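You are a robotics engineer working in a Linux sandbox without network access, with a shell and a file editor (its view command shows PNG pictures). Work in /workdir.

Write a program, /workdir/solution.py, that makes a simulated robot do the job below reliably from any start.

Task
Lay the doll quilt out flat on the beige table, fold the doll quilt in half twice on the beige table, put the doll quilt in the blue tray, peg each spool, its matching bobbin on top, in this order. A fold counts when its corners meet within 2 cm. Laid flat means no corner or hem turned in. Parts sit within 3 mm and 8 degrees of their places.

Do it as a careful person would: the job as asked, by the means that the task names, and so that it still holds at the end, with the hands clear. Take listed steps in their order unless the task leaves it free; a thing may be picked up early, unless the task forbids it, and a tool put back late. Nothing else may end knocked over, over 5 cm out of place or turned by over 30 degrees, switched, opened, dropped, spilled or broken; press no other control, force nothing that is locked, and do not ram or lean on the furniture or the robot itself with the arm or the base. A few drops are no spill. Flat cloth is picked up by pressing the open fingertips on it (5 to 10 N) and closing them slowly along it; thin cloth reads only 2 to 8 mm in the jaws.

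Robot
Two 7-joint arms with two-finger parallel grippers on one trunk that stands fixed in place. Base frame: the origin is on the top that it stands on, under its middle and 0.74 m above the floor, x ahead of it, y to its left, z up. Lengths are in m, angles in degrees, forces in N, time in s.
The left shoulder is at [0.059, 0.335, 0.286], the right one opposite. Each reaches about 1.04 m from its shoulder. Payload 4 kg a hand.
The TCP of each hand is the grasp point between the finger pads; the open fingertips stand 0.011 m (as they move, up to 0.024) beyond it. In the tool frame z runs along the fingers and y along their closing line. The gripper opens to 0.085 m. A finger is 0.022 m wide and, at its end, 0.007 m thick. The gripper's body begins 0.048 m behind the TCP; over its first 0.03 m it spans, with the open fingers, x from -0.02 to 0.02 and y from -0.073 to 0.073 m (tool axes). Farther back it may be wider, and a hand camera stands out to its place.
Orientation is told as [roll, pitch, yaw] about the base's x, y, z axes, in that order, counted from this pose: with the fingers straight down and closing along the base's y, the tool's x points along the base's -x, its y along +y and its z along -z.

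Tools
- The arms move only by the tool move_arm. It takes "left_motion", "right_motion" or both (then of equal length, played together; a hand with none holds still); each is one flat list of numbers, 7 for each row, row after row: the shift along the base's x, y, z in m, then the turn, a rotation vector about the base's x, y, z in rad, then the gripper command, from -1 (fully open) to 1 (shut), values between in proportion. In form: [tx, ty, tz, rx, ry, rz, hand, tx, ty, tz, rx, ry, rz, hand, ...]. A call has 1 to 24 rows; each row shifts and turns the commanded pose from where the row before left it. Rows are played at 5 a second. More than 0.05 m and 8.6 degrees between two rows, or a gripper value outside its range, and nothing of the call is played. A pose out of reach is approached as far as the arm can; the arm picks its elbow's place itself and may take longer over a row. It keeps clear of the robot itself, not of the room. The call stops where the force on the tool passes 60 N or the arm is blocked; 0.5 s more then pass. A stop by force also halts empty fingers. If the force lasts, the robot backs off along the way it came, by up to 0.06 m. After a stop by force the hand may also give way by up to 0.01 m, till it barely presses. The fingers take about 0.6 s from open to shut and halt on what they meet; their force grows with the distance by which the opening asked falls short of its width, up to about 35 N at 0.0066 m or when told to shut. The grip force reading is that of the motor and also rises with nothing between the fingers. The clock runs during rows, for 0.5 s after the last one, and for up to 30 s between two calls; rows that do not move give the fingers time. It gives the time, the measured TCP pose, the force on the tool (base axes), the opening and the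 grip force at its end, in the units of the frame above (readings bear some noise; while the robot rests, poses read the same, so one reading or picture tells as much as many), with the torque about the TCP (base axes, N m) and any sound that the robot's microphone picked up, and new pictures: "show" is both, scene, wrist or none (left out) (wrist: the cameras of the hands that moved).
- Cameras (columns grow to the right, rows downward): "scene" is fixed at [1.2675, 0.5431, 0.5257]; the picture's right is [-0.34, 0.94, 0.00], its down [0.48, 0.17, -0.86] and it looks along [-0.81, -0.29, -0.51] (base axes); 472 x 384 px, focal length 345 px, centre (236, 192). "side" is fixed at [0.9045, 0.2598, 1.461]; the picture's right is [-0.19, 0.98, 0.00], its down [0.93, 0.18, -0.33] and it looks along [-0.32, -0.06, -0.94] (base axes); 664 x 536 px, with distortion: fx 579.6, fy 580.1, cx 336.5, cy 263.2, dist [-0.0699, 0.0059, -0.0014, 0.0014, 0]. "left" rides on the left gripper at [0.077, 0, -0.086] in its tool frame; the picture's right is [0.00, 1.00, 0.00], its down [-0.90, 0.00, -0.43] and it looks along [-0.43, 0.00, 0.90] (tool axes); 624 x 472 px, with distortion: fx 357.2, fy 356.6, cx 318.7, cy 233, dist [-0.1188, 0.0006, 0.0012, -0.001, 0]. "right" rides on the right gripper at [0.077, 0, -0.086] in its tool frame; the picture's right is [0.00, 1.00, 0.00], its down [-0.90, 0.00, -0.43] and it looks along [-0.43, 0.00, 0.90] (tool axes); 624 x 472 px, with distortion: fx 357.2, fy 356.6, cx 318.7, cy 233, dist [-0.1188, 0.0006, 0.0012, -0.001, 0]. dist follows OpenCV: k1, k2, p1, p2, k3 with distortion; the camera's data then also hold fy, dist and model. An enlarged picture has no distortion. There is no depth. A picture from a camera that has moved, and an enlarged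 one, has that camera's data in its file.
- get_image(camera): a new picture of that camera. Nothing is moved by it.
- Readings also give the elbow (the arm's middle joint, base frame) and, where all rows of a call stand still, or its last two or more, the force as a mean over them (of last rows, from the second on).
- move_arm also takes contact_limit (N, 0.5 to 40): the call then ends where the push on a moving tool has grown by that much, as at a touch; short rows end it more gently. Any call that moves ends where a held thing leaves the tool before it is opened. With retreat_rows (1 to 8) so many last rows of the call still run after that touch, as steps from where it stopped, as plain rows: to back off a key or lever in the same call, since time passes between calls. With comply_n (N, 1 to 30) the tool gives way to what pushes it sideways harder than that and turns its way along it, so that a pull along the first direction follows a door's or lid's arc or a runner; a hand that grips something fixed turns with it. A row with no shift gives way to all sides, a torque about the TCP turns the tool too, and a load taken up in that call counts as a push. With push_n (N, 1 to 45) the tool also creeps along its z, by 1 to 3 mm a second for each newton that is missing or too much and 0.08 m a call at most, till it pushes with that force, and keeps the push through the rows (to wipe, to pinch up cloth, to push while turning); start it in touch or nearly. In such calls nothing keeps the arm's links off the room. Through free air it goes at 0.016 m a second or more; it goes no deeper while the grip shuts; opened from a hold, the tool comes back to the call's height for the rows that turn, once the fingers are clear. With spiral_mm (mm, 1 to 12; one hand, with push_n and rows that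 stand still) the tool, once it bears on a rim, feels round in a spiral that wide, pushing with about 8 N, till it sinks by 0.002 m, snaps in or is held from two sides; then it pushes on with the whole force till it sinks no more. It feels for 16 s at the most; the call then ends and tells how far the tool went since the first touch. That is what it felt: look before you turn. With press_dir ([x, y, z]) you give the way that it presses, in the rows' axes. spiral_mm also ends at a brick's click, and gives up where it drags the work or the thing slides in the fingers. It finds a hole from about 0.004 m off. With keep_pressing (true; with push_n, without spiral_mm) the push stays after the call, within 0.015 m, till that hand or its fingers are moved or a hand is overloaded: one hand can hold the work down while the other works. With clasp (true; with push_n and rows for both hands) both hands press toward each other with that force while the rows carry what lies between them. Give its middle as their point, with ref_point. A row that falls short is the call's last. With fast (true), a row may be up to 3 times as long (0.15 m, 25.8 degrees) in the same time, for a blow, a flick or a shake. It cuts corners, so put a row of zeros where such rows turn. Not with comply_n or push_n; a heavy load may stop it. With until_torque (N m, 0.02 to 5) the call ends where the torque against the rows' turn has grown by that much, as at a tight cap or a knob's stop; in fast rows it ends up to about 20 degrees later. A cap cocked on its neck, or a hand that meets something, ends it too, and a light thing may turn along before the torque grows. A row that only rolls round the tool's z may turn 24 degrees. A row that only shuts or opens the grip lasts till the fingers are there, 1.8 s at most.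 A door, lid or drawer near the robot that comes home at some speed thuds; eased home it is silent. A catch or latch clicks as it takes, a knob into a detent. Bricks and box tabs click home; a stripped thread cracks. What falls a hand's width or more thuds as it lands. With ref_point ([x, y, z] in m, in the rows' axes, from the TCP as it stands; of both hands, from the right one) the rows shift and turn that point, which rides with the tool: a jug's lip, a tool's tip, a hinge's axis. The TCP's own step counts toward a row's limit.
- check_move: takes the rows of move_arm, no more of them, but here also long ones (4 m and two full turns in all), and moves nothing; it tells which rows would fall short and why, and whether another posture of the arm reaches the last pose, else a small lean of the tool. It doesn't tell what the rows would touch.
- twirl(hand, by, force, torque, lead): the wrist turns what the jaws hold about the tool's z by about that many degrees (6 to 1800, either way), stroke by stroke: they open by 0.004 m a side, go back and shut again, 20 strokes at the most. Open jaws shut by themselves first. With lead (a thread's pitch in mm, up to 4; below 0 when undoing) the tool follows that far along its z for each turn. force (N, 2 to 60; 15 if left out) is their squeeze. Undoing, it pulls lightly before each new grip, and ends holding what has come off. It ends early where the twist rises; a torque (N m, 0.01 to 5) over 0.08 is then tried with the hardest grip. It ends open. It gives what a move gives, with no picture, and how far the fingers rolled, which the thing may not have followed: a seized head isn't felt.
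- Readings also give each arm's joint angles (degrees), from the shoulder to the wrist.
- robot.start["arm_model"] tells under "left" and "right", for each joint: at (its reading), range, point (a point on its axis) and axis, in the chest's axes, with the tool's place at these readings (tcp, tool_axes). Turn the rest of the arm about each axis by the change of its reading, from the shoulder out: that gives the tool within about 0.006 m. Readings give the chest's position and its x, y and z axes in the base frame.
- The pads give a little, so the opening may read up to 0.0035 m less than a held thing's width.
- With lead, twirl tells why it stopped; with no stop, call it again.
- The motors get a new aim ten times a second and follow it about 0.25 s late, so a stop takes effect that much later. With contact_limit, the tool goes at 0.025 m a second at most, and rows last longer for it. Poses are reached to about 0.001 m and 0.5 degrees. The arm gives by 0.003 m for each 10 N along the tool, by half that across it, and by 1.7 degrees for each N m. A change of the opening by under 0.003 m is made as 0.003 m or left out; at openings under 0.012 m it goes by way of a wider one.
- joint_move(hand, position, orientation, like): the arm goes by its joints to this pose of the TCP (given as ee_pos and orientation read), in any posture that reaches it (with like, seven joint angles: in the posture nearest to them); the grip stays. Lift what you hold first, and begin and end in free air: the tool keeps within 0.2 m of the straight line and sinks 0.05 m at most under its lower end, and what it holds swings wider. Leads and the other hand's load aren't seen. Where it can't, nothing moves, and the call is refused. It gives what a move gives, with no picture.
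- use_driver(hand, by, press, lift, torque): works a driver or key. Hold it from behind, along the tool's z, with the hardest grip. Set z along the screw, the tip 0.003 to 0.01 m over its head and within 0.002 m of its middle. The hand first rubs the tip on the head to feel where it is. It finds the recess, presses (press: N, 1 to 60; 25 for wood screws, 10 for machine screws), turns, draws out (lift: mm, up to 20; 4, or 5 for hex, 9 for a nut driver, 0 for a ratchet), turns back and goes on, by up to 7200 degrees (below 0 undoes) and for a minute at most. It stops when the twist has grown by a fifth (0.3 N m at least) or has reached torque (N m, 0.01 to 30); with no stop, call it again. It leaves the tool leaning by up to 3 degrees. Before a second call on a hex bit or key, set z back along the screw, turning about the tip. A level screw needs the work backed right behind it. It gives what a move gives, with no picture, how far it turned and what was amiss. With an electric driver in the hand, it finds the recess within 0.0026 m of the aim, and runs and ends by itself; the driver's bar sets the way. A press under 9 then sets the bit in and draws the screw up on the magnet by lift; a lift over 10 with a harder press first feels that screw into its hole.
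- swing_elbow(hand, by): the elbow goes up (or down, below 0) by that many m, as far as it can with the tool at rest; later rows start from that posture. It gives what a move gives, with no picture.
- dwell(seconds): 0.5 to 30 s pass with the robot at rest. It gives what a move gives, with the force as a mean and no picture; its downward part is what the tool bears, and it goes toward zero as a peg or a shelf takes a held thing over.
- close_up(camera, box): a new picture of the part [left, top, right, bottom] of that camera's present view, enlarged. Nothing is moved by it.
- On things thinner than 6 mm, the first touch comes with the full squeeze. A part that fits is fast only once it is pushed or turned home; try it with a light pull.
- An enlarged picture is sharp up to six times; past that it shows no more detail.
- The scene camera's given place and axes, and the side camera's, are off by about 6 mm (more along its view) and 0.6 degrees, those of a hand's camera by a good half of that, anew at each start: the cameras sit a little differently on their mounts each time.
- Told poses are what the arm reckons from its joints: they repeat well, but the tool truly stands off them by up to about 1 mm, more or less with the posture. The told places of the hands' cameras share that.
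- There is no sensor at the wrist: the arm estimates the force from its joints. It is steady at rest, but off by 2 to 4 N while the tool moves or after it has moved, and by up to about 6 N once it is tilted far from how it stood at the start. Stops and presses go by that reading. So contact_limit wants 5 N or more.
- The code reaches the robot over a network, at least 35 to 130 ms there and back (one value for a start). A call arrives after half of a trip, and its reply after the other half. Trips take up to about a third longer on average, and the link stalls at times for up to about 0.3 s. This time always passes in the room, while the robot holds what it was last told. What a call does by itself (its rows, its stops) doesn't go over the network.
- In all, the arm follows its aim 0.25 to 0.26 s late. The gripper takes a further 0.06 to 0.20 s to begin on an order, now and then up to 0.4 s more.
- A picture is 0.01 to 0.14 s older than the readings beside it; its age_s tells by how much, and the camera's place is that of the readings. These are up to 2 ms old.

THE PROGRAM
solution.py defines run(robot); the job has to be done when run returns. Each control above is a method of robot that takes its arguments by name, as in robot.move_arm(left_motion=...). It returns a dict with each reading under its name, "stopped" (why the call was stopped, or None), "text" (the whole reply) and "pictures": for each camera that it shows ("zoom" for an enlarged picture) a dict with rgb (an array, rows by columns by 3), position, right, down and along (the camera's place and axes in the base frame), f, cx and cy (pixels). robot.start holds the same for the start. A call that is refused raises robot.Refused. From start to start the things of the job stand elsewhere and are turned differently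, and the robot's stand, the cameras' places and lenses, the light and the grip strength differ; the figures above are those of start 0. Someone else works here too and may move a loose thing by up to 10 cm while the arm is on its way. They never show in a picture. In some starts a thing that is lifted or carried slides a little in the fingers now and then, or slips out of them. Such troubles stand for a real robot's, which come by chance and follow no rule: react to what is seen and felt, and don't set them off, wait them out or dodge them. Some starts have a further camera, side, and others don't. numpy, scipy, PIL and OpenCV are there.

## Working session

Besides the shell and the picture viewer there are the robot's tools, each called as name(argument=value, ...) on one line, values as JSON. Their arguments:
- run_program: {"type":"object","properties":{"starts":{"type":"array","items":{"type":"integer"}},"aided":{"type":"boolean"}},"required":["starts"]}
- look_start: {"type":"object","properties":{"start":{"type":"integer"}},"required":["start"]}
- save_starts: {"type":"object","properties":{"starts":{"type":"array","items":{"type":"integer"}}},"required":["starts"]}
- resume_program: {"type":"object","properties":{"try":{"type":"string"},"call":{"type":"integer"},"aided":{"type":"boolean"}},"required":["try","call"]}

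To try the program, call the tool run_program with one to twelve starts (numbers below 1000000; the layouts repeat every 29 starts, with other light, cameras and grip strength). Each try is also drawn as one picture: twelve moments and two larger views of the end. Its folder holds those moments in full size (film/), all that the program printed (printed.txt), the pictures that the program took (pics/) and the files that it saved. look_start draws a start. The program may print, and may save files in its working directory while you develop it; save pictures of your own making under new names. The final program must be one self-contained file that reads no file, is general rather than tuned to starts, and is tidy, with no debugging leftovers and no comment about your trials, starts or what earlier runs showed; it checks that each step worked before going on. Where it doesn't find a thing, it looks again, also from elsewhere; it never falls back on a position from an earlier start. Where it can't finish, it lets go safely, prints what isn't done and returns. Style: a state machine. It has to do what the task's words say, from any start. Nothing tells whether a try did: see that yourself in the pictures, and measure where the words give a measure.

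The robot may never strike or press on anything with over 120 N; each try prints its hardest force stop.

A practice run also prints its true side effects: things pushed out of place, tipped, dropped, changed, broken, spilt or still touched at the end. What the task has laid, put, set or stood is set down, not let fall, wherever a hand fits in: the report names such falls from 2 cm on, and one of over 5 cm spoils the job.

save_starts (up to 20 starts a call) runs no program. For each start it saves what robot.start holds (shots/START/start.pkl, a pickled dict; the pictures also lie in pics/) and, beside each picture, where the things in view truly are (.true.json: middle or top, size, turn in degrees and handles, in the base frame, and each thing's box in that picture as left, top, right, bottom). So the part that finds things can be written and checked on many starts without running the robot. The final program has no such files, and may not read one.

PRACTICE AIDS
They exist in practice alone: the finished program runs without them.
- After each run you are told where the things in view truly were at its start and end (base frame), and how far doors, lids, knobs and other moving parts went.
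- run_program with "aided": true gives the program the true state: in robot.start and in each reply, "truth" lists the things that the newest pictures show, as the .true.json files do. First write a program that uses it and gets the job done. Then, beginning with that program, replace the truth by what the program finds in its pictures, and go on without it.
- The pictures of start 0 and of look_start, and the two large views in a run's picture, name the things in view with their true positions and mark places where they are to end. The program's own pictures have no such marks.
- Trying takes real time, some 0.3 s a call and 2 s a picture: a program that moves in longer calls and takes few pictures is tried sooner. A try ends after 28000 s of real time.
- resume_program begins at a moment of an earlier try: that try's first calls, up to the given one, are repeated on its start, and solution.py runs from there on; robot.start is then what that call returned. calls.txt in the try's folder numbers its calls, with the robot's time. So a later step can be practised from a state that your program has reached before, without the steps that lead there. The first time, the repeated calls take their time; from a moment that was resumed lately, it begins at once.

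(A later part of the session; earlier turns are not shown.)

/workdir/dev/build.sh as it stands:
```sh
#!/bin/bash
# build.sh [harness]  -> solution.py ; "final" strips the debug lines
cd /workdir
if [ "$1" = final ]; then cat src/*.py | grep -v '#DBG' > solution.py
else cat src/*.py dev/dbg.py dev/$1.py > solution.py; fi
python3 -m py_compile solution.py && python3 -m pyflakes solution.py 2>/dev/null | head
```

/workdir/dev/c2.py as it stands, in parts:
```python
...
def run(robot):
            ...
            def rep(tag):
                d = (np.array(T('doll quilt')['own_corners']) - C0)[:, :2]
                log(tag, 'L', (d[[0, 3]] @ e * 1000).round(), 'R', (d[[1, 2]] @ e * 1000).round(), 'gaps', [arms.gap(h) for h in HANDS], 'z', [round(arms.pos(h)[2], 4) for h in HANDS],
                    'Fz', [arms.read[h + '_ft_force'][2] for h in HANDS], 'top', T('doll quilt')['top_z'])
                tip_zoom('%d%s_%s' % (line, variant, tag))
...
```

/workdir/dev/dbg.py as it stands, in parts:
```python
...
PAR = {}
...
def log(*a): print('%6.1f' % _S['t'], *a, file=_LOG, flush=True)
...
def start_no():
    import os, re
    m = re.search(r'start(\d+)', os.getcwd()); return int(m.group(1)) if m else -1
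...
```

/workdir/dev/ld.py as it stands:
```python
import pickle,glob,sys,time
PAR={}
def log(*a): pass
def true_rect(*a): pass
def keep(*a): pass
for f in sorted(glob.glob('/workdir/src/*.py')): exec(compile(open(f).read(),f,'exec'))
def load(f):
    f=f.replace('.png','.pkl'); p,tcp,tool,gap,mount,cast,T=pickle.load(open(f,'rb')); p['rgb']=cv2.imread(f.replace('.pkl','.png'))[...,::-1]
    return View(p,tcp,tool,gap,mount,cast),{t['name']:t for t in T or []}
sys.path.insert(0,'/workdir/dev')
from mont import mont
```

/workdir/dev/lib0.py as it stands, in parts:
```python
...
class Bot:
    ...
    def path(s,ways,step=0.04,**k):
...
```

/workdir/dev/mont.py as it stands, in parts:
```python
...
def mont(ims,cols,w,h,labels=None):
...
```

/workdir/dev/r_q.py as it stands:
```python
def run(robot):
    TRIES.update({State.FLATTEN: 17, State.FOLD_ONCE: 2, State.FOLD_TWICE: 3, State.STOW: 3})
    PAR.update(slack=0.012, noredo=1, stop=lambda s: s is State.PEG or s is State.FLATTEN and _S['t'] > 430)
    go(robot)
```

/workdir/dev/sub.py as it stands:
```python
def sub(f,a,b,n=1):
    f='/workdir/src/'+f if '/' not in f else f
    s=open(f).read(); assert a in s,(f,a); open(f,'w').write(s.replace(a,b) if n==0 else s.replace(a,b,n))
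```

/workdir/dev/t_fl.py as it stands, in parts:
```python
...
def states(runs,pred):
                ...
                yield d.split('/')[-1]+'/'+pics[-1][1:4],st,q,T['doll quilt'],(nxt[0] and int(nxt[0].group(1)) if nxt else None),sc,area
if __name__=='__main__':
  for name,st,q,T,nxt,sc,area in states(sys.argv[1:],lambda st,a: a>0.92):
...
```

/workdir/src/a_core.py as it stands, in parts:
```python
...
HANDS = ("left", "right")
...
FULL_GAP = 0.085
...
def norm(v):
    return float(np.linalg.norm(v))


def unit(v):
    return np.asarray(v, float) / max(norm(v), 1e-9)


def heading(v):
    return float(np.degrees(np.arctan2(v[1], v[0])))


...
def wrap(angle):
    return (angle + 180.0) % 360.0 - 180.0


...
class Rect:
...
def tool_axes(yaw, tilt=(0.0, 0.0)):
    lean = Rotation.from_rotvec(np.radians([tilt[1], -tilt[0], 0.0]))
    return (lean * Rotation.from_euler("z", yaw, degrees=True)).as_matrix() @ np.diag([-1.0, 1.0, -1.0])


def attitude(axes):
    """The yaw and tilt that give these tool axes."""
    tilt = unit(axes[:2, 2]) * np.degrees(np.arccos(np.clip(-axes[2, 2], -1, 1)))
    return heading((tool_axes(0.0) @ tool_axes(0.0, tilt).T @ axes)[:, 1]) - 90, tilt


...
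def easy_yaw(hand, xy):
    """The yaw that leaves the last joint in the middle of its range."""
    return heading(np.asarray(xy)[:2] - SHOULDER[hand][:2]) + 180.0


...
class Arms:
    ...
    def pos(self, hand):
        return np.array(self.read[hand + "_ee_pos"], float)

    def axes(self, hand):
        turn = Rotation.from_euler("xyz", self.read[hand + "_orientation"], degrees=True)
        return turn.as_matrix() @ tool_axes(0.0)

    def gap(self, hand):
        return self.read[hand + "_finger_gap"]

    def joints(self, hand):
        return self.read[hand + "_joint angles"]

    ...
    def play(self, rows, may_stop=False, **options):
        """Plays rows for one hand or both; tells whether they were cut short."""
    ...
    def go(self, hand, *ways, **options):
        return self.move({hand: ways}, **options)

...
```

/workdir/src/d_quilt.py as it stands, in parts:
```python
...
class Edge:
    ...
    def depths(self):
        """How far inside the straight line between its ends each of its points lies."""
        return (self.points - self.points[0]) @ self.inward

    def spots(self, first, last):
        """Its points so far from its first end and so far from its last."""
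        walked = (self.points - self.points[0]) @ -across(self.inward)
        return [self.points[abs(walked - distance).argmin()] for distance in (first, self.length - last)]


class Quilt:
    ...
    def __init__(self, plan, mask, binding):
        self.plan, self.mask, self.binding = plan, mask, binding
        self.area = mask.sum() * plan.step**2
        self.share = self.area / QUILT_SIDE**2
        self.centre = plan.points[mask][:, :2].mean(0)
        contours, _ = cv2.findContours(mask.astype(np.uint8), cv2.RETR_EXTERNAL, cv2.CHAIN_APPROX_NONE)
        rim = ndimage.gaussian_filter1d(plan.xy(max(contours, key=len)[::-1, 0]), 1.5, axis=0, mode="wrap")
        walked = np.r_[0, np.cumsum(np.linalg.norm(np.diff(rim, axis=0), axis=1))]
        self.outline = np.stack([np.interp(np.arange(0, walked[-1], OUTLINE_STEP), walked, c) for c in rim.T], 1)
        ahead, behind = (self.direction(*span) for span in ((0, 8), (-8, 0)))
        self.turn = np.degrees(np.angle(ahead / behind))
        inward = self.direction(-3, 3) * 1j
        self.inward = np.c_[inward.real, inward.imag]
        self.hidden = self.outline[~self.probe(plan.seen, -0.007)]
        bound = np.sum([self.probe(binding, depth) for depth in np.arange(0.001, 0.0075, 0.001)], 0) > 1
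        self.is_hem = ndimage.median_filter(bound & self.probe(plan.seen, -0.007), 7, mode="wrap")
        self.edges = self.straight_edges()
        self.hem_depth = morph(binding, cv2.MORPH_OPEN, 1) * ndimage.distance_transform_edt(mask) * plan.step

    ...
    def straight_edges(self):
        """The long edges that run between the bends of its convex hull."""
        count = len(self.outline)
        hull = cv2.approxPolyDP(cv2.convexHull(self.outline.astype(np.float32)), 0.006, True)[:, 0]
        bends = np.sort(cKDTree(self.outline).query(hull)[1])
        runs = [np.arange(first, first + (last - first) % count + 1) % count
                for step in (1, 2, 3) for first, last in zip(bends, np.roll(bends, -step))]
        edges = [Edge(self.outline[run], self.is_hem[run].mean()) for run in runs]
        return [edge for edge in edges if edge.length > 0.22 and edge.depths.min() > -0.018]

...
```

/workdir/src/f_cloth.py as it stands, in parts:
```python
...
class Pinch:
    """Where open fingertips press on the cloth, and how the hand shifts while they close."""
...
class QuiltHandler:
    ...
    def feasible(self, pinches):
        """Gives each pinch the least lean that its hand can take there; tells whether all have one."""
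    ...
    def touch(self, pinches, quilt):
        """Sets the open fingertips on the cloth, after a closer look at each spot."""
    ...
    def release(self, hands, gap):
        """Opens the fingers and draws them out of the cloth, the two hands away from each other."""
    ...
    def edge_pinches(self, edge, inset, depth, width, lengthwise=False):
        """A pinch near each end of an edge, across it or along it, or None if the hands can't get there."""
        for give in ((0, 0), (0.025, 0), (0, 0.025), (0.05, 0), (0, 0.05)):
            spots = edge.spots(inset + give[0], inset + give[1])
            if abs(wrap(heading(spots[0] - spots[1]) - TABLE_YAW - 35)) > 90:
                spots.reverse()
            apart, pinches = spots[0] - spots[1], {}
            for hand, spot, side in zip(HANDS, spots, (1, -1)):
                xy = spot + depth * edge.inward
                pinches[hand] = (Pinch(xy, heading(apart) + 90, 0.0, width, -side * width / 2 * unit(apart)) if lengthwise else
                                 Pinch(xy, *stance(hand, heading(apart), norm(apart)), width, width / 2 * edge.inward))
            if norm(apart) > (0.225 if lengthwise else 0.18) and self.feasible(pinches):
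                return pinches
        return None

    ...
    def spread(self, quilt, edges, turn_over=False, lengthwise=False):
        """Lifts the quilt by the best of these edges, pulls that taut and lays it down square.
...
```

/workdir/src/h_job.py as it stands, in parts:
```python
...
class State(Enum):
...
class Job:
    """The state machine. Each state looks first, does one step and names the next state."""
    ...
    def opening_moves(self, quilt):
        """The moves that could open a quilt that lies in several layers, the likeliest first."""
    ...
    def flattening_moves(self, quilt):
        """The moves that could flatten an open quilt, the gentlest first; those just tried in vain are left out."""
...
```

View /tmp/m.png

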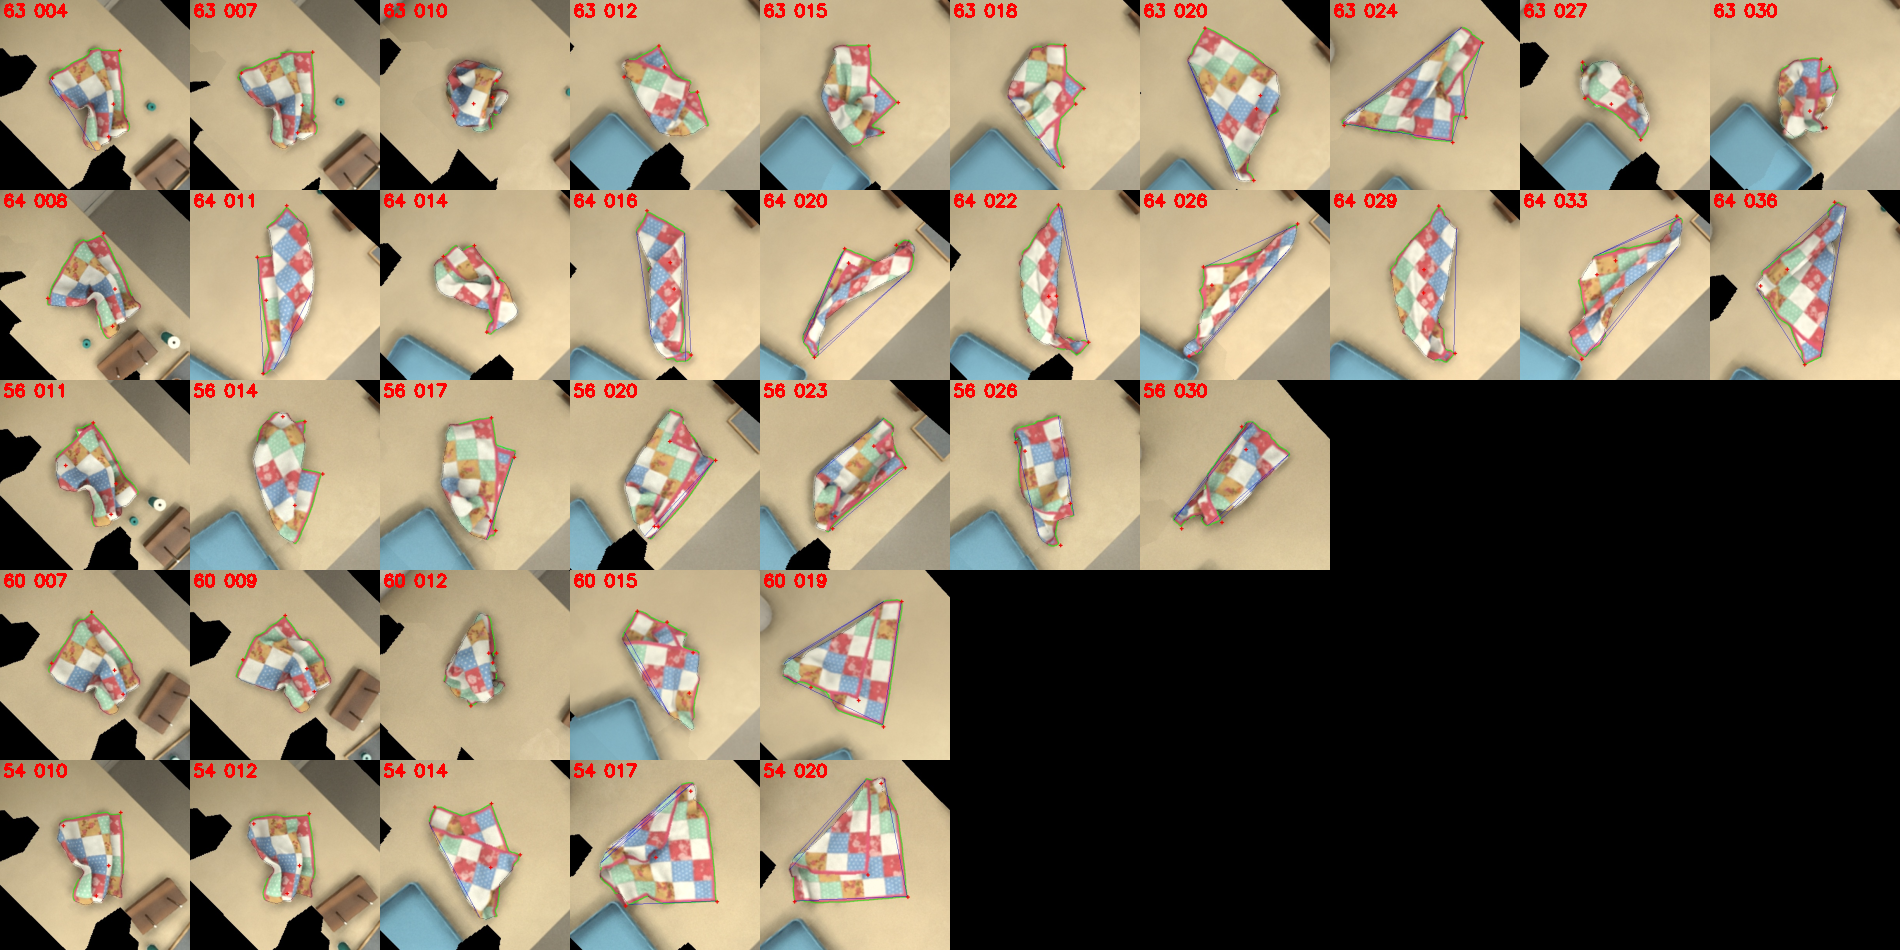

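```bash
cd /workdir && for r in 070 075; do dev/fl.sh $r | cut -c1-520; done; ls runs | awk -F_ '{print $1}' | uniq -c | awk '$1>3{printf "%s(%s) ",$2,$1}'
```

```text
070_start29: SURVEY@0 CLEAR@7 .24 D .18 D .36 .46 .44 .63 D .29 .30 .37 D .22 .26 .38 .42 .40 D .32 .44 .40 D .39 .67 .72 <the right hand has no cloth> .22 D .26 798.2 END real 2834 calls 377
070_start30: SURVEY@0 CLEAR@7 .26 D .24 D .22 D .19 D .29 D .37 .34 .32 .36 .62 .78 S .94 W .94F FOLD_ONCE@187 FOLD_TWICE@196 .47 [167x330 54] SQUARE_UP@214 .24 [166x171 41] STOW@230 .24 [159x196 50] CHECK_TRAY@252 .27 [202x175 69] PEG@255 CHECK_PEGS@271 PEG@273 CHECK_PEGS@289 PEG@291 CHECK_PEGS@307 PEG@309 CHECK_PEGS@325 672.8 END real 2057 calls 330
070_start31: SURVEY@0 CLEAR@7 .29 D .27 .48 .73 .83 S .98F FOLD_ONCE@98 FOLD_TWICE@107 .49 [167x338 4] SQUARE_UP@125 .25 [172x170 18] STOW@141 .24 [174x177 55] CHECK_TRAY@163 .25 [177x172 54] PEG@166 CHECK_PEGS@182 PEG@184 CHECK_PEGS@200 PEG@202 <the teal spool isn't under the hand> CHECK_PEGS@224 PEG@226 CHECK_PEGS@242 438.3 END real 1309 calls 247
070_start32: SURVEY@0 CLEAR@7 .32 D .33 D .44 <the right hand has no cloth> .28 D .30 .38 D .36 .74 S .78 .84 S .97F FOLD_ONCE@168 FOLD_TWICE@177 .48 [171x334 18] SQUARE_UP@195 .24 [170x169 15] STOW@211 .22 [158x172 34] CHECK_TRAY@233 .25 [177x168 13] PEG@236 CHECK_PEGS@256 PEG@258 CHECK_PEGS@275 PEG@277 CHECK_PEGS@293 PEG@295 CHECK_PEGS@311 628.0 END real 1762 calls 316
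070_start33: SURVEY@0 CLEAR@6 .30 D .20 D .32 D .43 .38 .37 D .33 D .33 .63 .86 S .95 S .97F FOLD_ONCE@188 FOLD_TWICE@197 .49 [169x335 10] SQUARE_UP@215 .24 [170x168 74] STOW@231 .24 [167x170 54] CHECK_TRAY@253 .24 [174x166 53] PEG@256 CHECK_PEGS@272 PEG@274 CHECK_PEGS@290 PEG@292 CHECK_PEGS@308 PEG@310 CHECK_PEGS@326 669.0 END real 2013 calls 331
070_start34: SURVEY@0 CLEAR@6 .28 D .27 <stopped in row 12 (left hand): the held thing left the tool;> .20 D .20 D .31 .30 .38 ELBOW ELBOW ELBOW ELBOW <stopped in row 2 (left hand): the arm was blocked (upper arm> ELBOW <stopped in row 2 (left hand): the arm was blocked (upper arm> ELBOW <stopped in row 2 (left hand): the arm was blocked (upper arm> ELBOW <stopped in row 2 (left hand): the arm was blocked (upper arm> ELBOW <stopped in row 2 (left hand): the arm was blocked (upper arm> ELBOW <stopped in row 2 (left 
070_start35: SURVEY@0 CLEAR@7 .28 D .36 .39 .69 .68 .72 .70 .86 S .88 S .88 .82 S .87 .80 S .87 D .38 <stopped in row 11 (left hand): the held thing left the tool;> .33 D .33 .36 <the right hand falls short> <the right hand falls short> <the right hand falls short> <the right hand falls short> 572.4 END real 1817 calls 308
070_start36: SURVEY@0 CLEAR@7 .27 D .21 D .30 D .34 .63 .77 S .79 .85 S .98F FOLD_ONCE@135 FOLD_TWICE@144 .49 [169x336 5] SQUARE_UP@162 .24 [168x169 10] STOW@179 .24 [167x171 10] CHECK_TRAY@201 .26 [178x174 11] PEG@204 CHECK_PEGS@220 PEG@222 CHECK_PEGS@238 PEG@240 CHECK_PEGS@256 PEG@258 CHECK_PEGS@274 552.4 END real 1624 calls 279
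070_start37: SURVEY@0 CLEAR@7 .28 D .25 .24 .22 D .33 D .32 .38 .61 D .36 .41 .31 D .34 .44 .61 .82 S .97F FOLD_ONCE@276 FOLD_TWICE@285 .49 [168x338 10] SQUARE_UP@303 .24 [171x168 38] STOW@319 .25 [173x169 44] CHECK_TRAY@341 .26 [178x176 23] PEG@344 CHECK_PEGS@360 PEG@362 CHECK_PEGS@378 PEG@380 CHECK_PEGS@396 PEG@398 CHECK_PEGS@414 831.2 END real 2587 calls 419
070_start38: SURVEY@0 CLEAR@7 .26 D .27 D .28 D .33 D .47 .76 S .85 .76 S .78 .87 S .98F FOLD_ONCE@156 FOLD_TWICE@165 .49 [168x339 5] SQUARE_UP@183 .24 [168x168 12] STOW@200 .24 [167x174 18] CHECK_TRAY@220 .26 [178x178 14] PEG@223 CHECK_PEGS@239 PEG@241 CHECK_PEGS@257 PEG@259 CHECK_PEGS@275 PEG@277 CHECK_PEGS@293 598.5 END real 1608 calls 298
070_start39: SURVEY@0 CLEAR@7 .25 D .29 <the left hand has no cloth> .27 D .34 <the left hand has no cloth> .33 .38 D .31 .68 .88 S .97 W .96F FOLD_ONCE@155 FOLD_TWICE@164 .49 [168x340 22] SQUARE_UP@182 .24 [169x171 116] STOW@198 .23 [166x170 19] CHECK_TRAY@220 .25 [176x174 33] PEG@223 CHECK_PEGS@239 PEG@241 <the orange bobbin isn't under the hand> CHECK_PEGS@263 PEG@265 CHECK_PEGS@281 PEG@283 CHECK_PEGS@299 577.5 END real 1669 calls 304
070_start40: SURVEY@0 CLEAR@7 .27 D .28 D .25 D .30 D .41 .47 .83 S .90 S .94 W .93 W .86 .84 S .96F FOLD_ONCE@175 FOLD_TWICE@184 .49 [168x339 25] SQUARE_UP@200 .24 [170x167 106] STOW@216 .23 [162x171 39] CHECK_TRAY@236 .25 [178x169 31] PEG@239 CHECK_PEGS@255 PEG@257 CHECK_PEGS@273 PEG@275 <the teal spool isn't under the hand> <the teal spool isn't where it was> CHECK_PEGS@303 PEG@305 CHECK_PEGS@322 678.2 END real 1929 calls 327
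075_start41: SURVEY@0 CLEAR@7 .25 D .26 .31 .45 .39 .36 D .27 .50 .71 .73 .79 S .87 .74 S .75 .83 S .88 .74 568.3 END real 1715 calls 296
075_start42: SURVEY@0 CLEAR@7 .27 D .29 .41 .32 .71 .76 S .96 W .96 .80 .79 S .80 .84 S .98F I .98F FOLD_ONCE@230 FOLD_TWICE@240 .49 [170x337 6] STOW@260 .25 [174x171 19] CHECK_TRAY@280 .26 [175x179 12] PEG@284 510.9 END real 1510 calls 284
075_start43: SURVEY@0 CLEAR@7 .31 D .39 <the left hand has no cloth> .38 .60 .85 S .95F I .96F FOLD_ONCE@128 FOLD_TWICE@138 .47 [168x334 5] STOW@160 .24 [171x168 10] CHECK_TRAY@185 .24 [174x167 14] PEG@189 358.1 END real 890 calls 189
075_start44: SURVEY@0 CLEAR@7 .23 D .32 .31 .28 .27 .22 D .33 .36 .40 .37 D .27 .31 .25 SWING .38 .34 D .33 .29 SWING 677.5 END real 2482 calls 335
075_start45: SURVEY@0 CLEAR@7 .26 D .36 .39 .51 .72 .81 S .97F I .97F FOLD_ONCE@141 FOLD_TWICE@151 .46 [167x332 21] STOW@173 .24 [172x168 156] CHECK_TRAY@193 .24 [181x173 150] PEG@197 378.3 END real 1087 calls 197
075_start46: SURVEY@0 CLEAR@7 .26 D .25 D .19 D SWING .32 .27 .24 D .33 .32 <stopped in row 6 (right hand): the force on the tool passed > .41 .83 S .94 I .94 S .95F I .95F FOLD_ONCE@243 FOLD_TWICE@253 .49 [168x343 12] STOW@273 .24 [168x170 20] CHECK_TRAY@293 .22 [186x169 22] PEG@297 564.8 END real 1718 calls 297
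075_start47: SURVEY@0 CLEAR@6 SWING .29 D <the left hand has no cloth> .28 D .37 .53 .78 S .97F I .97F FOLD_ONCE@110 FOLD_TWICE@119 .48 [168x336 13] STOW@141 .26 [183x175 33] CHECK_TRAY@161 .23 [194x167 66] PEG@165 320.1 END real 882 calls 165
075_start48: SURVEY@0 CLEAR@7 .26 D .27 D .34 .43 SWING .38 .33 .36 D .31 .40 .40 D .33 .40 .40 .35 D .38 .55 .90 S 610.0 END real 1903 calls 295
075_start49: SURVEY@0 CLEAR@6 SWING .24 D .35 .32 .32 D .24 D SWING .35 .28 .43 .78 S .80 .84 S .97F I .96F FOLD_ONCE@217 FOLD_TWICE@227 .49 [168x341 23] STOW@249 .25 [169x169 12] CHECK_TRAY@270 .26 [175x173 11] PEG@274 535.1 END real 1599 calls 274
075_start50: SURVEY@0 CLEAR@7 .26 D .22 D .19 D .28 .27 .18 D .28 .34 .38 D .48 .62 .78 S .89 S .91 .83 S .97 W .97F I 627.3 END real 1766 calls 322
075_start51: SURVEY@0 CLEAR@7 .27 D .28 D .40 .55 .89 S .94 W .94 I .94 S .96F I .96F FOLD_ONCE@175 FOLD_TWICE@185 .48 [169x338 28] STOW@205 .25 [171x172 41] CHECK_TRAY@225 .25 [198x169 53] PEG@229 414.7 END real 1099 calls 229
075_start52: SURVEY@0 SWING CLEAR@13 .30 D .34 D .29 .27 .36 D .24 .25 .24 .23 .26 D .23 D .24 D .23 D .38 .76 S .92 S .92 S 609.6 END real 1925 calls 297
004(4) 005(12) 006(6) 020(10) 021(6) 022(4) 023(4) 027(8) 028(12) 047(6) 048(4) 049(6) 053(12) 070(12) 074(9) 075(12) 080(12) 
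```

```bash
cd /workdir && python3 - <<'E'
import sys,glob,cv2
sys.path.insert(0,'dev'); from mont import mont
ds=sorted(glob.glob('runs/080_*'))+sorted(glob.glob('runs/075_*'))
ims=[cv2.imread(sorted(glob.glob(d+'/q*.jpg'))[0])[85:-85,85:-85] for d in ds]
cv2.imwrite('/tmp/m.png',mont(ims,6,320,320,[d[-2:] for d in ds]))
E
```

```text
(no output)
```

View /tmp/m.png

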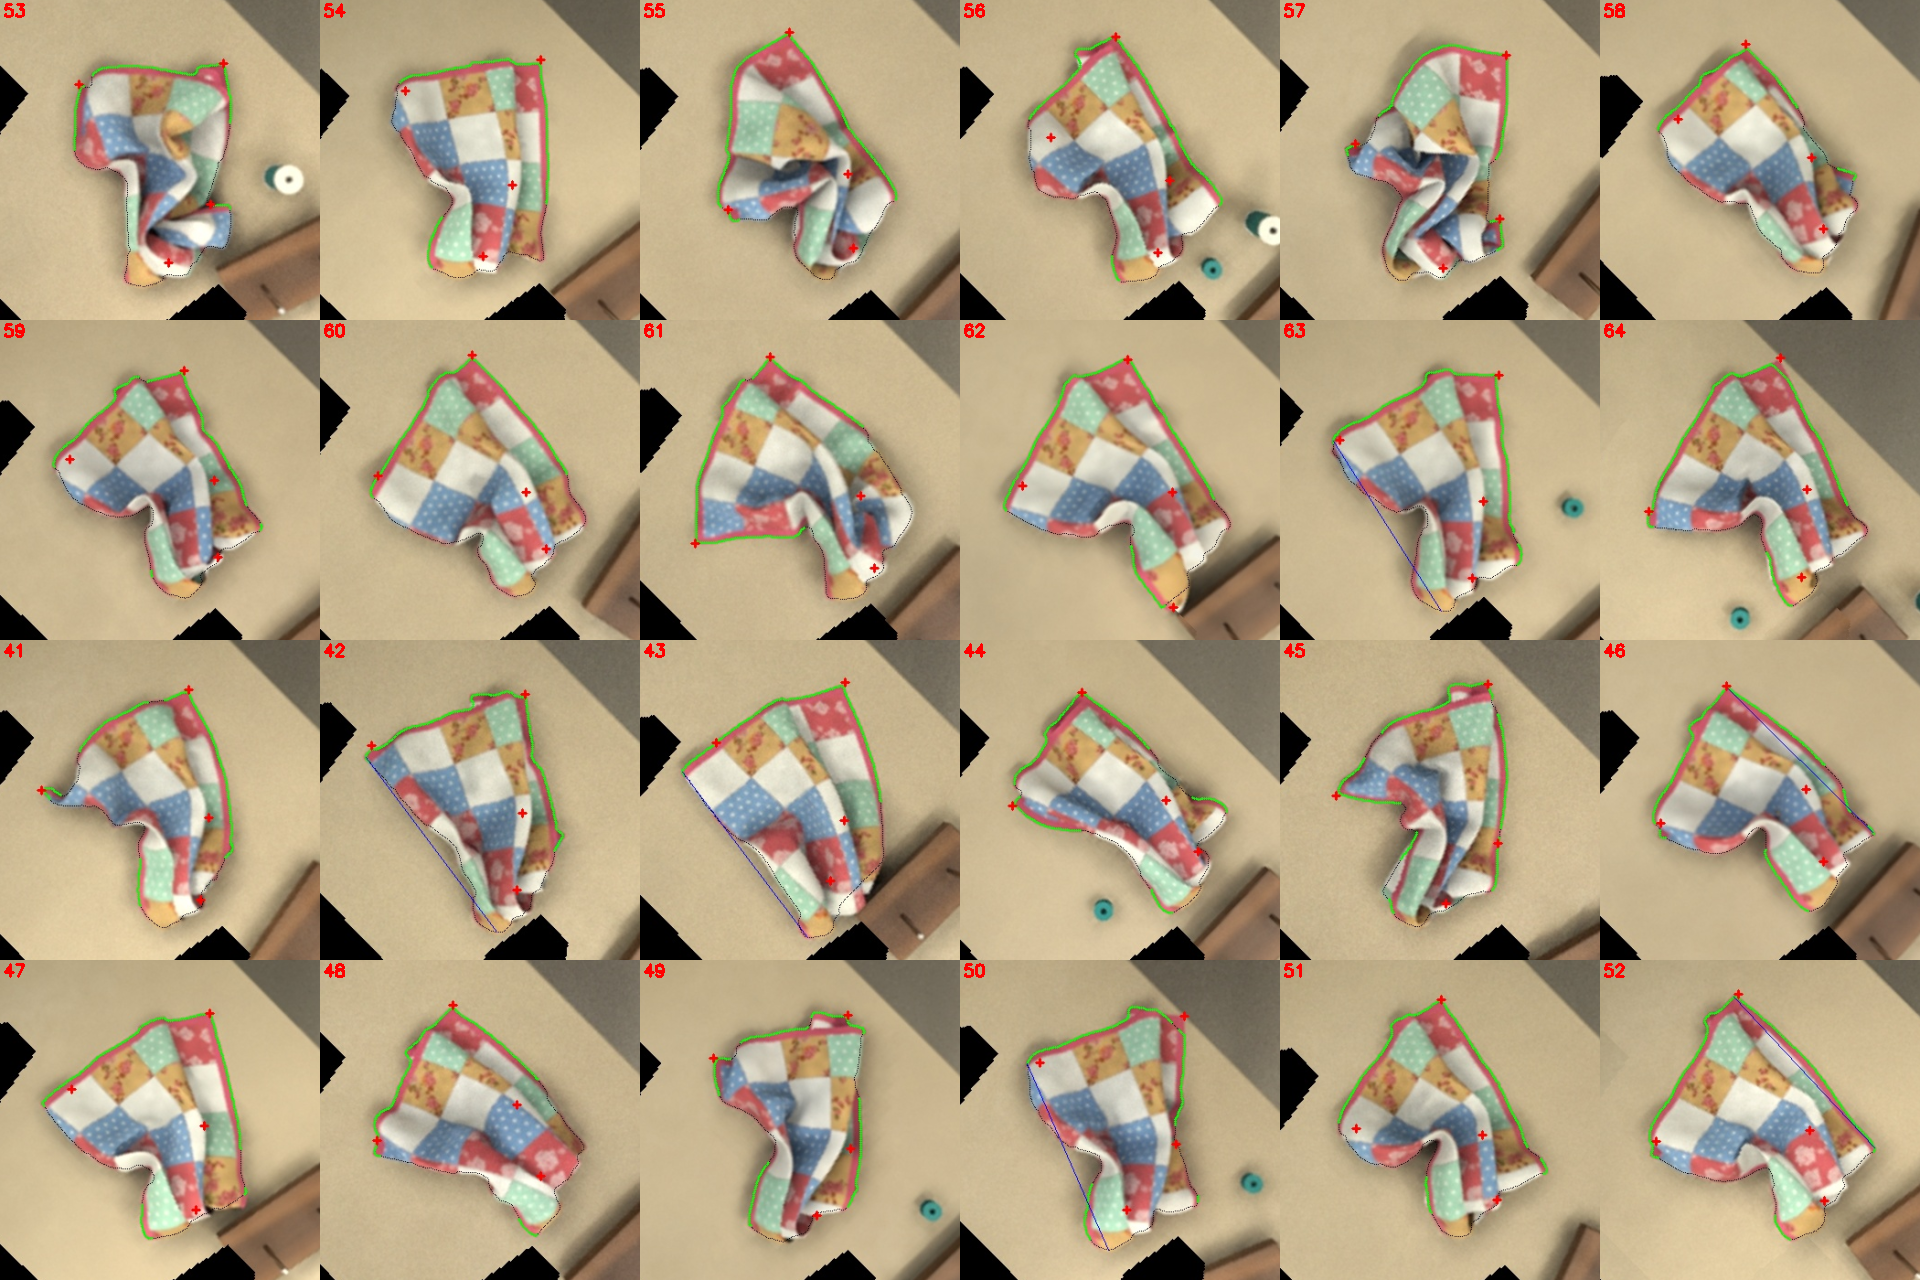

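```bash
cd /workdir && sed -n 1,140p src/g_parts.py; python3 - <<'E'
import json,glob,numpy as np
U=np.array([1,1])/2**.5;V=np.array([-1,1])/2**.5
for s in range(29):
    T={}
    for f in glob.glob('shots/%d/pics/*.true.json'%s):
        d=json.load(open(f)); d=d['things'] if isinstance(d,dict) and 'things' in d else d
        for t in d: T[t['name']]=t
    print(s,*['%s(%.2f,%.2f)'%(k[:1]+k.split()[-1][:2],np.dot(T[k]['centre'][:2],U),np.dot(T[k]['centre'][:2],V)) for k in ('doll quilt','peg stand','teal quilting spool','teal bobbin') if k in T])
E
```

```text
# ---------------------------------------------------------------------------- handling spools and bobbins

@dataclass
class Hold:
    """A part in the hand: its top's middle in the tool frame, and the lean at which it was taken."""
    part: Part
    offset: np.ndarray
    lean: float

    def tcp(self, top, yaw):
        return top - tool_axes(yaw, leaning(yaw, self.lean)) @ self.offset


class PartHandler:
    """Picks, sets down and pegs spools and bobbins with the left hand, the one that reaches them."""

    HAND = "left"
    CLEAR_HEIGHT = 0.145
    JAW_ROOM = 0.016

    def __init__(self, arms, eyes, scene):
        self.arms, self.eyes, self.scene = arms, eyes, scene
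        self.hold = None

    def choose_pose(self, tcp_for, gap, poses, without=None):
        """Of (yaw, lean) pairs, the one in reach that best keeps clear of other things."""
        points = self.scene.obstacles(without)
        points = points[np.linalg.norm(points[:, :2] - tcp_for(*poses[0])[:2], axis=1) < 0.25]
        ranked = []
        for yaw, lean in poses:
            p, tilt = tcp_for(yaw, lean), leaning(yaw, lean)
            if all(in_reach(self.HAND, q, yaw, tilt) for q in (p, at(p, self.CLEAR_HEIGHT))):
                room = clearance(p, tool_axes(yaw, tilt), gap, points)
                effort = abs(lean) + 0.1 * abs(wrap(yaw - easy_yaw(self.HAND, p)))
                ranked.append((effort - 6000 * min(room, 0.003) - 2000 * min(room, 0.009), yaw, lean, room))
        if not ranked:
            raise Mishap("a place is out of the hand's reach")
        log('pose', np.round(min(ranked), 3))  #DBG
        return min(ranked)[1:3]

    def yaws(self, xy):
        return easy_yaw(self.HAND, xy) + np.arange(-120, 121, 10)

    def locate(self, key):
        """Finds a part afresh from two sides, which also gives its height."""
        part = self.scene.parts.pop(key)
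        sideways = across(along(easy_yaw(self.HAND, part.top)))
        sightings = []
        for side in (-1, 1):
            view = self.eyes.look_down(self.HAND, part.top[:2] + side * 0.045 * sideways, 0.25)
            seen = [p for p in find_parts(view, part.top, 0.14) if p.kind == part.kind
                    and (p.colour == part.colour or p.colour is None and norm(p.top[:2] - part.top[:2]) < 0.02)]
            if seen:
                part = min(seen, key=lambda p: norm(p.top - part.top) + 0.03 * (not p.upright))
                part.colour = key[0]
                sightings.append((view, part))
        self.scene.note_furniture(view)
        if len(sightings) < 2:
            raise Mishap("the %s %s isn't where it was" % key)
        top, miss = triangulate([(view, p.top) for view, p in sightings])
        log('locate', key, top.round(4), round(miss, 4), [p.lies_along for _, p in sightings], true_top(key))  #DBG
        askew = [p for _, p in sightings if not p.upright]
        grounds = [z for rect, z in ((self.scene.board, BOARD_TOP), (self.scene.stand, STAND_TOP))
                   if rect is not None and rect.distance(top) < 0.008] + [0.0]
        if askew:
            part = Part(part.kind, part.colour, at(top, askew[0].top[2]), askew[0].lies_along)
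        else:
            ground = min(grounds, key=lambda z: abs(top[2] - HEIGHT[part.kind] - z))
            if miss > 0.002:
                raise Mishap("the %s %s moved" % key)
            part.top = at(top, ground + HEIGHT[part.kind])
        self.scene.parts[key] = part
        return part

    @staticmethod
    def grasp_point(part, yaw, lean):
        """The TCP that puts the pads on a part's middle, the fingertips just off what it stands on."""
        axes = tool_axes(yaw, leaning(yaw, lean))
        ground = max(part.top[2] - HEIGHT[part.kind], 0.0) if part.upright else 0.0
        if part.kind == "spool" and part.upright:
            return at(part.top, ground + 0.028) - 0.005 * axes[:, 2]
        lowest = axes @ [-0.011, 0, tip_reach(0.03)]
        return at(part.top[:2] + 0.011 * (1 - lean / 50) * along(yaw), ground + 0.0015) - lowest

    def pick(self, key, goal, poses=None):
        """Takes hold of a part, leaning the hand at least as much as it will have to at the goal."""
        arms, hand = self.arms, self.HAND
        part = self.locate(key)
        widths = {yaw: 2 * RADIUS[part.kind] for yaw in self.yaws(part.top)}
        if part.kind == "spool" and not part.upright:
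            widths = {part.lies_along + turn: HEIGHT["spool"] if turn % 180 else 2 * RADIUS["spool"] for turn in (0, 90, 180, 270)}
        least = norm(reaching_tilt(hand, at(goal + 0.02 * unit(goal - SHOULDER[hand][:2]), self.CLEAR_HEIGHT)))
        poses = poses(part) if poses else [(yaw, lean) for yaw in widths for lean in range(0, 46, 5) if lean >= least]
        yaw, lean = self.choose_pose(lambda *pose: self.grasp_point(part, *pose), max(widths.values()) + self.JAW_ROOM, poses, key)
        gap = widths.get(yaw, 2 * RADIUS[part.kind]) + self.JAW_ROOM
        pose = dict(yaw=yaw, tilt=leaning(yaw, lean))
        p = self.grasp_point(part, yaw, lean)
        arms.travel(hand, at(p, part.top[2] + 0.045), height=self.CLEAR_HEIGHT, gap=gap, **pose)
        if part.upright:
            top, share = fit_face(self.eyes.look(hand), part.top, (RADIUS[part.kind], HOLE_RADIUS), 0.004)
            log('pregrasp', (top - part.top).round(4), round(share, 2))  #DBG
            if share < 0.55:
                raise Mishap("the %s %s isn't under the hand" % key)
            part.top = top
            p = self.grasp_point(part, yaw, lean)
        arms.go(hand, dict(p=at(p, part.top[2] + 0.03), **pose))
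        if arms.go(hand, dict(p=p), step=0.005, contact_limit=6):
            log('touched', arms.pos(hand) - p)  #DBG
            if arms.pos(hand)[2] > p[2] + 0.009:
                raise Mishap("a finger came down on something beside the %s %s" % key)
            arms.go(hand, dict(p=arms.pos(hand) + [0, 0, 0.003]))
        arms.set_gap([hand], 0.0)
        self.hold = Hold(part, arms.axes(hand).T @ (part.top - arms.pos(hand)) * [1, 0, 1], lean)
        log('closed', arms.gap(hand), (arms.pos(hand) - p).round(4), self.hold.offset.round(4))  #DBG
        del self.scene.parts[key]
        self.check_grip()
        return yaw

    def check_grip(self):
        if self.arms.gap(self.HAND) < HEIGHT["bobbin"] - 0.004:
            part, self.hold = self.hold.part, None
            raise Mishap("the %s %s isn't in the hand" % (part.colour, part.kind))

    def carry(self, p, yaw):
        """Takes the held part to a pose, no higher than the things on the way ask for."""
        arms, hand = self.arms, self.HAND
        here, points = arms.pos(hand), self.scene.obstacles()
        way = Rect((here + p)[:2] / 2, heading(p - here), (norm((p - here)[:2]), 0.0))
        height = points[way.distance(points) < 0.075, 2].max(initial=0.0) + 0.055
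        ways = [dict(p=at(here, max(height, here[2]))), dict(p=at(p, max(height, p[2])), yaw=yaw, tilt=leaning(yaw, self.hold.lean))]
        stopped = arms.go(hand, *ways, dict(p=p), step=0.035, may_stop=True)
        self.check_grip()
        if stopped:
            raise Mishap(arms.read["stopped"])

    def lower(self, z):
        """Sinks till the hand or what it holds touches."""
        self.arms.go(self.HAND, dict(p=at(self.arms.pos(self.HAND), z)), step=0.005, contact_limit=6)
0 dqu(0.71,-0.04) pst(0.75,-0.23) tsp(0.56,-0.33) tbo(0.86,-0.39)
1 dqu(0.70,0.00) pst(0.71,-0.23) tsp(0.87,-0.43) tbo(0.63,-0.36)
2 dqu(0.69,-0.06) pst(0.76,-0.23) tsp(0.86,-0.40) tbo(0.62,-0.28)
3 dqu(0.71,-0.08) pst(0.71,-0.26) tsp(0.65,-0.39) tbo(0.86,-0.26)
4 dqu(0.69,-0.07) pst(0.70,-0.23) tsp(0.80,-0.39) tbo(0.48,-0.41)
5 dqu(0.70,-0.03) pst(0.71,-0.26) tsp(0.64,-0.37) tbo(0.80,-0.13)
6 dqu(0.78,-0.05) pst(0.71,-0.21) tsp(0.82,-0.25) tbo(0.53,-0.17)
7 dqu(0.67,-0.05) pst(0.71,-0.24) tsp(0.70,-0.46) tbo(0.81,-0.14)
8 dqu(0.76,-0.07) pst(0.70,-0.22) tsp(0.65,-0.38) tbo(0.50,-0.40)
9 dqu(0.76,-0.04) pst(0.69,-0.21) tsp(0.67,-0.39) tbo(0.71,-0.32)
10 dqu(0.69,-0.03) pst(0.69,-0.21) tsp(0.65,-0.39) tbo(0.68,-0.33)
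11 dqu(0.71,0.00) pst(0.72,-0.23) tsp(0.53,-0.19) tbo(0.87,-0.38)
12 dqu(0.70,-0.06) pst(0.73,-0.25) tsp(0.64,-0.37) tbo(0.81,-0.46)
13 dqu(0.72,0.01) pst(0.72,-0.23) tsp(0.86,-0.23) tbo(0.66,-0.42)
14 dqu(0.71,-0.08) pst(0.75,-0.21) tsp(0.87,-0.26) tbo(0.50,-0.23)
15 dqu(0.76,-0.05) pst(0.75,-0.23) tsp(0.71,-0.33) tbo(0.54,-0.41)
16 dqu(0.73,-0.02) pst(0.72,-0.24) tsp(0.83,-0.46) tbo(0.67,-0.33)
17 dqu(0.69,-0.06) pst(0.70,-0.22) tsp(0.82,-0.25) tbo(0.87,-0.38)
18 dqu(0.71,-0.08) pst(0.74,-0.23) tsp(0.81,-0.30) tbo(0.65,-0.42)
19 dqu(0.74,-0.06) pst(0.75,-0.25) tsp(0.67,-0.40) tbo(0.69,-0.32)
20 dqu(0.72,-0.02) pst(0.73,-0.25) tsp(0.88,-0.40) tbo(0.77,-0.17)
21 dqu(0.75,-0.04) pst(0.72,-0.23) tsp(0.65,-0.45) tbo(0.50,-0.36)
22 dqu(0.70,0.00) pst(0.69,-0.22) tsp(0.85,-0.42) tbo(0.69,-0.34)
23 dqu(0.69,-0.05) pst(0.73,-0.23) tsp(0.50,-0.17) tbo(0.65,-0.43)
24 dqu(0.71,-0.07) pst(0.74,-0.23) tsp(0.58,-0.21) tbo(0.63,-0.38)
25 dqu(0.70,-0.03) pst(0.74,-0.21) tsp(0.50,-0.43) tbo(0.59,-0.41)
26 dqu(0.68,-0.06) pst(0.70,-0.26) tsp(0.84,-0.25) tbo(0.85,-0.31)
27 dqu(0.70,-0.04) pst(0.74,-0.26) tsp(0.59,-0.24) tbo(0.54,-0.23)
28 dqu(0.67,-0.05) pst(0.75,-0.22) tsp(0.87,-0.25) tbo(0.69,-0.32)
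```

```bash
cd /workdir && python3 - <<'E'
exec(open('dev/sub.py').read())
sub('src/d_quilt.py','''        self.edges = self.straight_edges()
''','''        self.all_edges = self.straight_edges()
        self.edges = [edge for edge in self.all_edges if edge.length > 0.22]
''')
sub('src/d_quilt.py','edge.length > 0.22 and edge.depths.min()','edge.length > 0.12 and edge.depths.min()')
sub('src/f_cloth.py','if norm(apart) > (0.225 if lengthwise else 0.18) and','if norm(apart) > (0.225 if lengthwise else 0.18 if edge.length > 0.22 else 0.11) and')
sub('src/f_cloth.py','''            spots = edge.spots(inset + give[0], inset + give[1])
''','''            spots = edge.spots(*np.add(min(inset, (edge.length - 0.125) / 2), give))
''')
E
cat > dev/e1.py <<'E'

def far_hem(q):
    hs = [e for e in q.all_edges if e.hem > 0.7 and e.inward @ (0.3 * U - V) > 0.5]
    return max(hs, key=lambda e: e.length * e.hem) if hs else None
def tow(cloth, q, variant):
    arms = cloth.arms; e = far_hem(q); d = unit(e.points[0] - e.points[-1])
    if variant == 0:
        spot = Pinch((e.points.mean(0) + q.centre) / 2, heading(d) + 90, 0.0, FULL_GAP); goal = 0.48 * U - 0.04 * V
    else:
        spot = Pinch(e.points[-1] + 0.028 * d + 0.028 * e.inward, heading(d) + 180, 0.0, 0.03); goal = 0.40 * U - 0.06 * V
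    log('TOW', variant, round(e.length, 3), heading(d) - 45, spot.xy @ np.c_[U, V], cloth.feasible({'left': spot}), spot.lean)
    cloth.touch({'left': spot}, q)
    shift = goal - arms.pos('left')[:2]; n = int(norm(shift) / 0.025) + 1
    arms.play({'left': [[*shift / n, 0, 0, 0, 0, arms.grip['left']]] * n}, push_n=5)
    mark('towed', arms)
    cloth.release(['left'], spot.width); cloth.scene.quilt = None
def run(robot):
    variant = {55: 0, 57: 1, 68: 0, 74: 1, 75: 0, 76: 1, 77: 0, 80: 1, 67: 0, 71: 1, 70: 0, 61: 1}.get(start_no(), 0)
    old = Job.opening_moves
    def opening(self, q):
        if not self.moves: yield 'tow', lambda: tow(self.cloth, q, variant) or True
        if self.moves == ['tow'] and far_hem(q): yield 'spread', lambda: self.cloth.spread(q, [far_hem(q)])
        yield from old(self, q)
    Job.opening_moves = opening
    PAR.update(stop=lambda s: s is State.FOLD_ONCE or _S['t'] > 190)
    go(robot)
E
cat > dev/smoke.py <<'E'
# offline dry run of every flattening move on stored quilt states, with a fake robot that just follows
exec(open('/workdir/dev/t_fl.py').read().split("if __name__")[0])
import traceback, collections
class Fake:
    class Refused(Exception): pass
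    def __init__(s):
        s.p={'left':np.array([.45,.55,.28]),'right':np.array([.5,-.33,.24])}; s.R={h:Rotation.from_euler('z',225,degrees=True) for h in HANDS}; s.g={h:.0853 for h in HANDS}; s.start=s.reply(); s.rows=0
    def reply(s):
        r=dict(stopped=None,text='',time_s=0)
        for h in HANDS:
            y=s.R[h].as_euler('xyz',degrees=True)
            r.update({h+'_ee_pos':s.p[h].tolist(),h+'_orientation':y.tolist(),h+'_finger_gap':s.g[h],h+'_ft_force':[0,0,0],h+'_elbow':[.2,.2,.6],
              h+'_joint angles':[0,20,0,80,0,60,wrap(attitude(s.R[h].as_matrix()@tool_axes(0.))[0]-easy_yaw(h,s.p[h]))*(-1 if h=='left' else 1)]})
        return r
    def move_arm(s,**k):
        n={len(k[h+'_motion']) for h in HANDS if h+'_motion' in k}; assert len(n)==1 and 0<n.pop()<=168
        for h in HANDS:
            for r in np.reshape(k.get(h+'_motion',[]),(-1,7)):
                assert norm(r[:3])<=.05 and norm(r[3:6])<=np.radians(8.6) and abs(r[6])<=1,r
                if 'contact_limit' in k and (r[2]<0 and s.p[h][2]<.024): continue
                s.p[h]=s.p[h]+r[:3]; s.R[h]=Rotation.from_rotvec(r[3:6])*s.R[h]; s.g[h]=max(.002,(1-r[6])/2*FULL_GAP)
        r=s.reply()
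        if 'contact_limit' in k: r['stopped']='touch'
        return r
_S=dict(t=0)
def mark(*a): pass
def qtruth(): return ''
def show(q): pass
def dry(q,sc,area):
    job=_S['job']=Job(Fake()); job.scene.__dict__.update(vars(sc)); job.scene.quilt=q; job.cloth.area=Rect(**area); job.eyes.look=lambda h: None; q.drift=lambda *a,**k: np.zeros(2)
    return job
def corner_gap(*a): return 0.0
if __name__=='__main__':
    if len(sys.argv)>2 and sys.argv[2]!='-': exec(open('/workdir/dev/%s.py'%sys.argv[2]).read().replace('go(robot)','pass')); start_no=lambda: 57; run(None)
    C=collections.Counter()
    for k,(name,st,q,T,nxt,sc,area) in enumerate(states(sys.argv[1].split(','),lambda st,a: st=='FLATTEN')):
        for hist in ([],['tow'],['drape'],['spread','smooth'],['spread','smooth','press','wipe']):
            job=dry(q,sc,area); job.moves=list(hist); job.cloth.curl=.02
            try:
                for nm,mv in (job.opening_moves(q) if q.share<.6 else job.flattening_moves(q)):
                    job.moves.append(nm)
                    if mv(): C[nm]+=1; break
                    job.moves[-1]='no '+nm
            except Mishap as e: C[str(e)]+=1
            except Exception: print(name,hist,traceback.format_exc()[-500:]); C['CRASH']+=1
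    print(C)
E
time python3 dev/smoke.py 080_start62,080_start57,075_start51 e1 2>&1 | tail -40
```

```text
080_start62/015 [] Traceback (most recent call last):
  File "/workdir/dev/smoke.py", line 42, in <module>
    if mv(): C[nm]+=1; break
       ~~^^
  File "<string>", line 21, in <lambda>
  File "<string>", line 6, in tow
AttributeError: 'NoneType' object has no attribute 'points'

080_start57/006 [] Traceback (most recent call last):
  File "/workdir/dev/smoke.py", line 42, in <module>
    if mv(): C[nm]+=1; break
       ~~^^
  File "<string>", line 21, in <lambda>
  File "<string>", line 6, in tow
AttributeError: 'NoneType' object has no attribute 'points'

075_start51/007 [] Traceback (most recent call last):
  File "/workdir/dev/smoke.py", line 42, in <module>
    if mv(): C[nm]+=1; break
       ~~^^
  File "<string>", line 21, in <lambda>
  File "<string>", line 6, in tow
AttributeError: 'NoneType' object has no attribute 'points'

075_start51/009 [] Traceback (most recent call last):
  File "/workdir/dev/smoke.py", line 42, in <module>
    if mv(): C[nm]+=1; break
       ~~^^
  File "<string>", line 21, in <lambda>
  File "<string>", line 6, in tow
AttributeError: 'NoneType' object has no attribute 'points'

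Counter({'spread': 27, 'press': 20, 'drape': 17, 'smooth': 16, 'stretch': 14, 'quarter turn': 8, 'tow': 6, 'CRASH': 4, 'turn over': 2, 'wipe': 1})
real	0m20.468s
user	0m26.654s
sys	0m1.046s
```

```bash
cd /workdir && cat > /tmp/t.py <<'E'
exec(open('/workdir/dev/t_fl.py').read().split("if __name__")[0])
exec(open('/workdir/dev/e1.py').read())
ims=[];lab=[]
for d in sorted(glob.glob('/workdir/runs/07[05]_*')+glob.glob('/workdir/runs/080_*')):
    name,st,q,T,nxt,sc,area=next(states([d.split('/')[-1]],lambda st,a: st=='FLATTEN'))
    e=far_hem(q); pickle.dump((name,vars(q)|dict(plan=None,edges=None,all_edges=None),T),open('/tmp/q0_%s.pkl'%name[9:11],'wb')) if 0 else 0
    print(name[9:11],e and '%.3f %.2f %4.0f'%(e.length,e.hem,heading(e.points[0]-e.points[-1])-45),end=' | ')
E
python3 /tmp/t.py; dev/build.sh e1
```

```text
29 0.131 1.00   -2 | 30 0.131 0.97    3 | 31 0.185 1.00    8 | 32 0.147 1.00   34 | 33 0.149 1.00   18 | 34 0.127 1.00  -11 | 35 0.185 1.00   16 | 36 None | 37 0.142 1.00   29 | 38 0.178 1.00    1 | 39 0.128 0.96   -8 | 40 0.162 0.92  -33 | 41 None | 42 0.170 1.00  -20 | 43 None | 44 0.142 0.89   15 | 45 0.169 0.78   -2 | 46 0.167 1.00   16 | 47 0.137 1.00   -7 | 48 0.148 1.00   11 | 49 0.151 0.84  -25 | 50 0.140 1.00  -28 | 51 0.127 0.97   17 | 52 0.195 1.00   17 | 53 0.130 1.00  -44 | 54 0.157 0.98  -36 | 55 0.164 0.95   44 | 56 0.129 0.99   -1 | 57 0.162 0.75   -1 | 58 0.131 0.99   -2 | 59 0.132 1.00    2 | 60 0.185 1.00    8 | 61 0.147 1.00   34 | 62 0.149 1.00   19 | 63 0.149 1.00  -13 | 64 0.187 1.00   16 | 
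```

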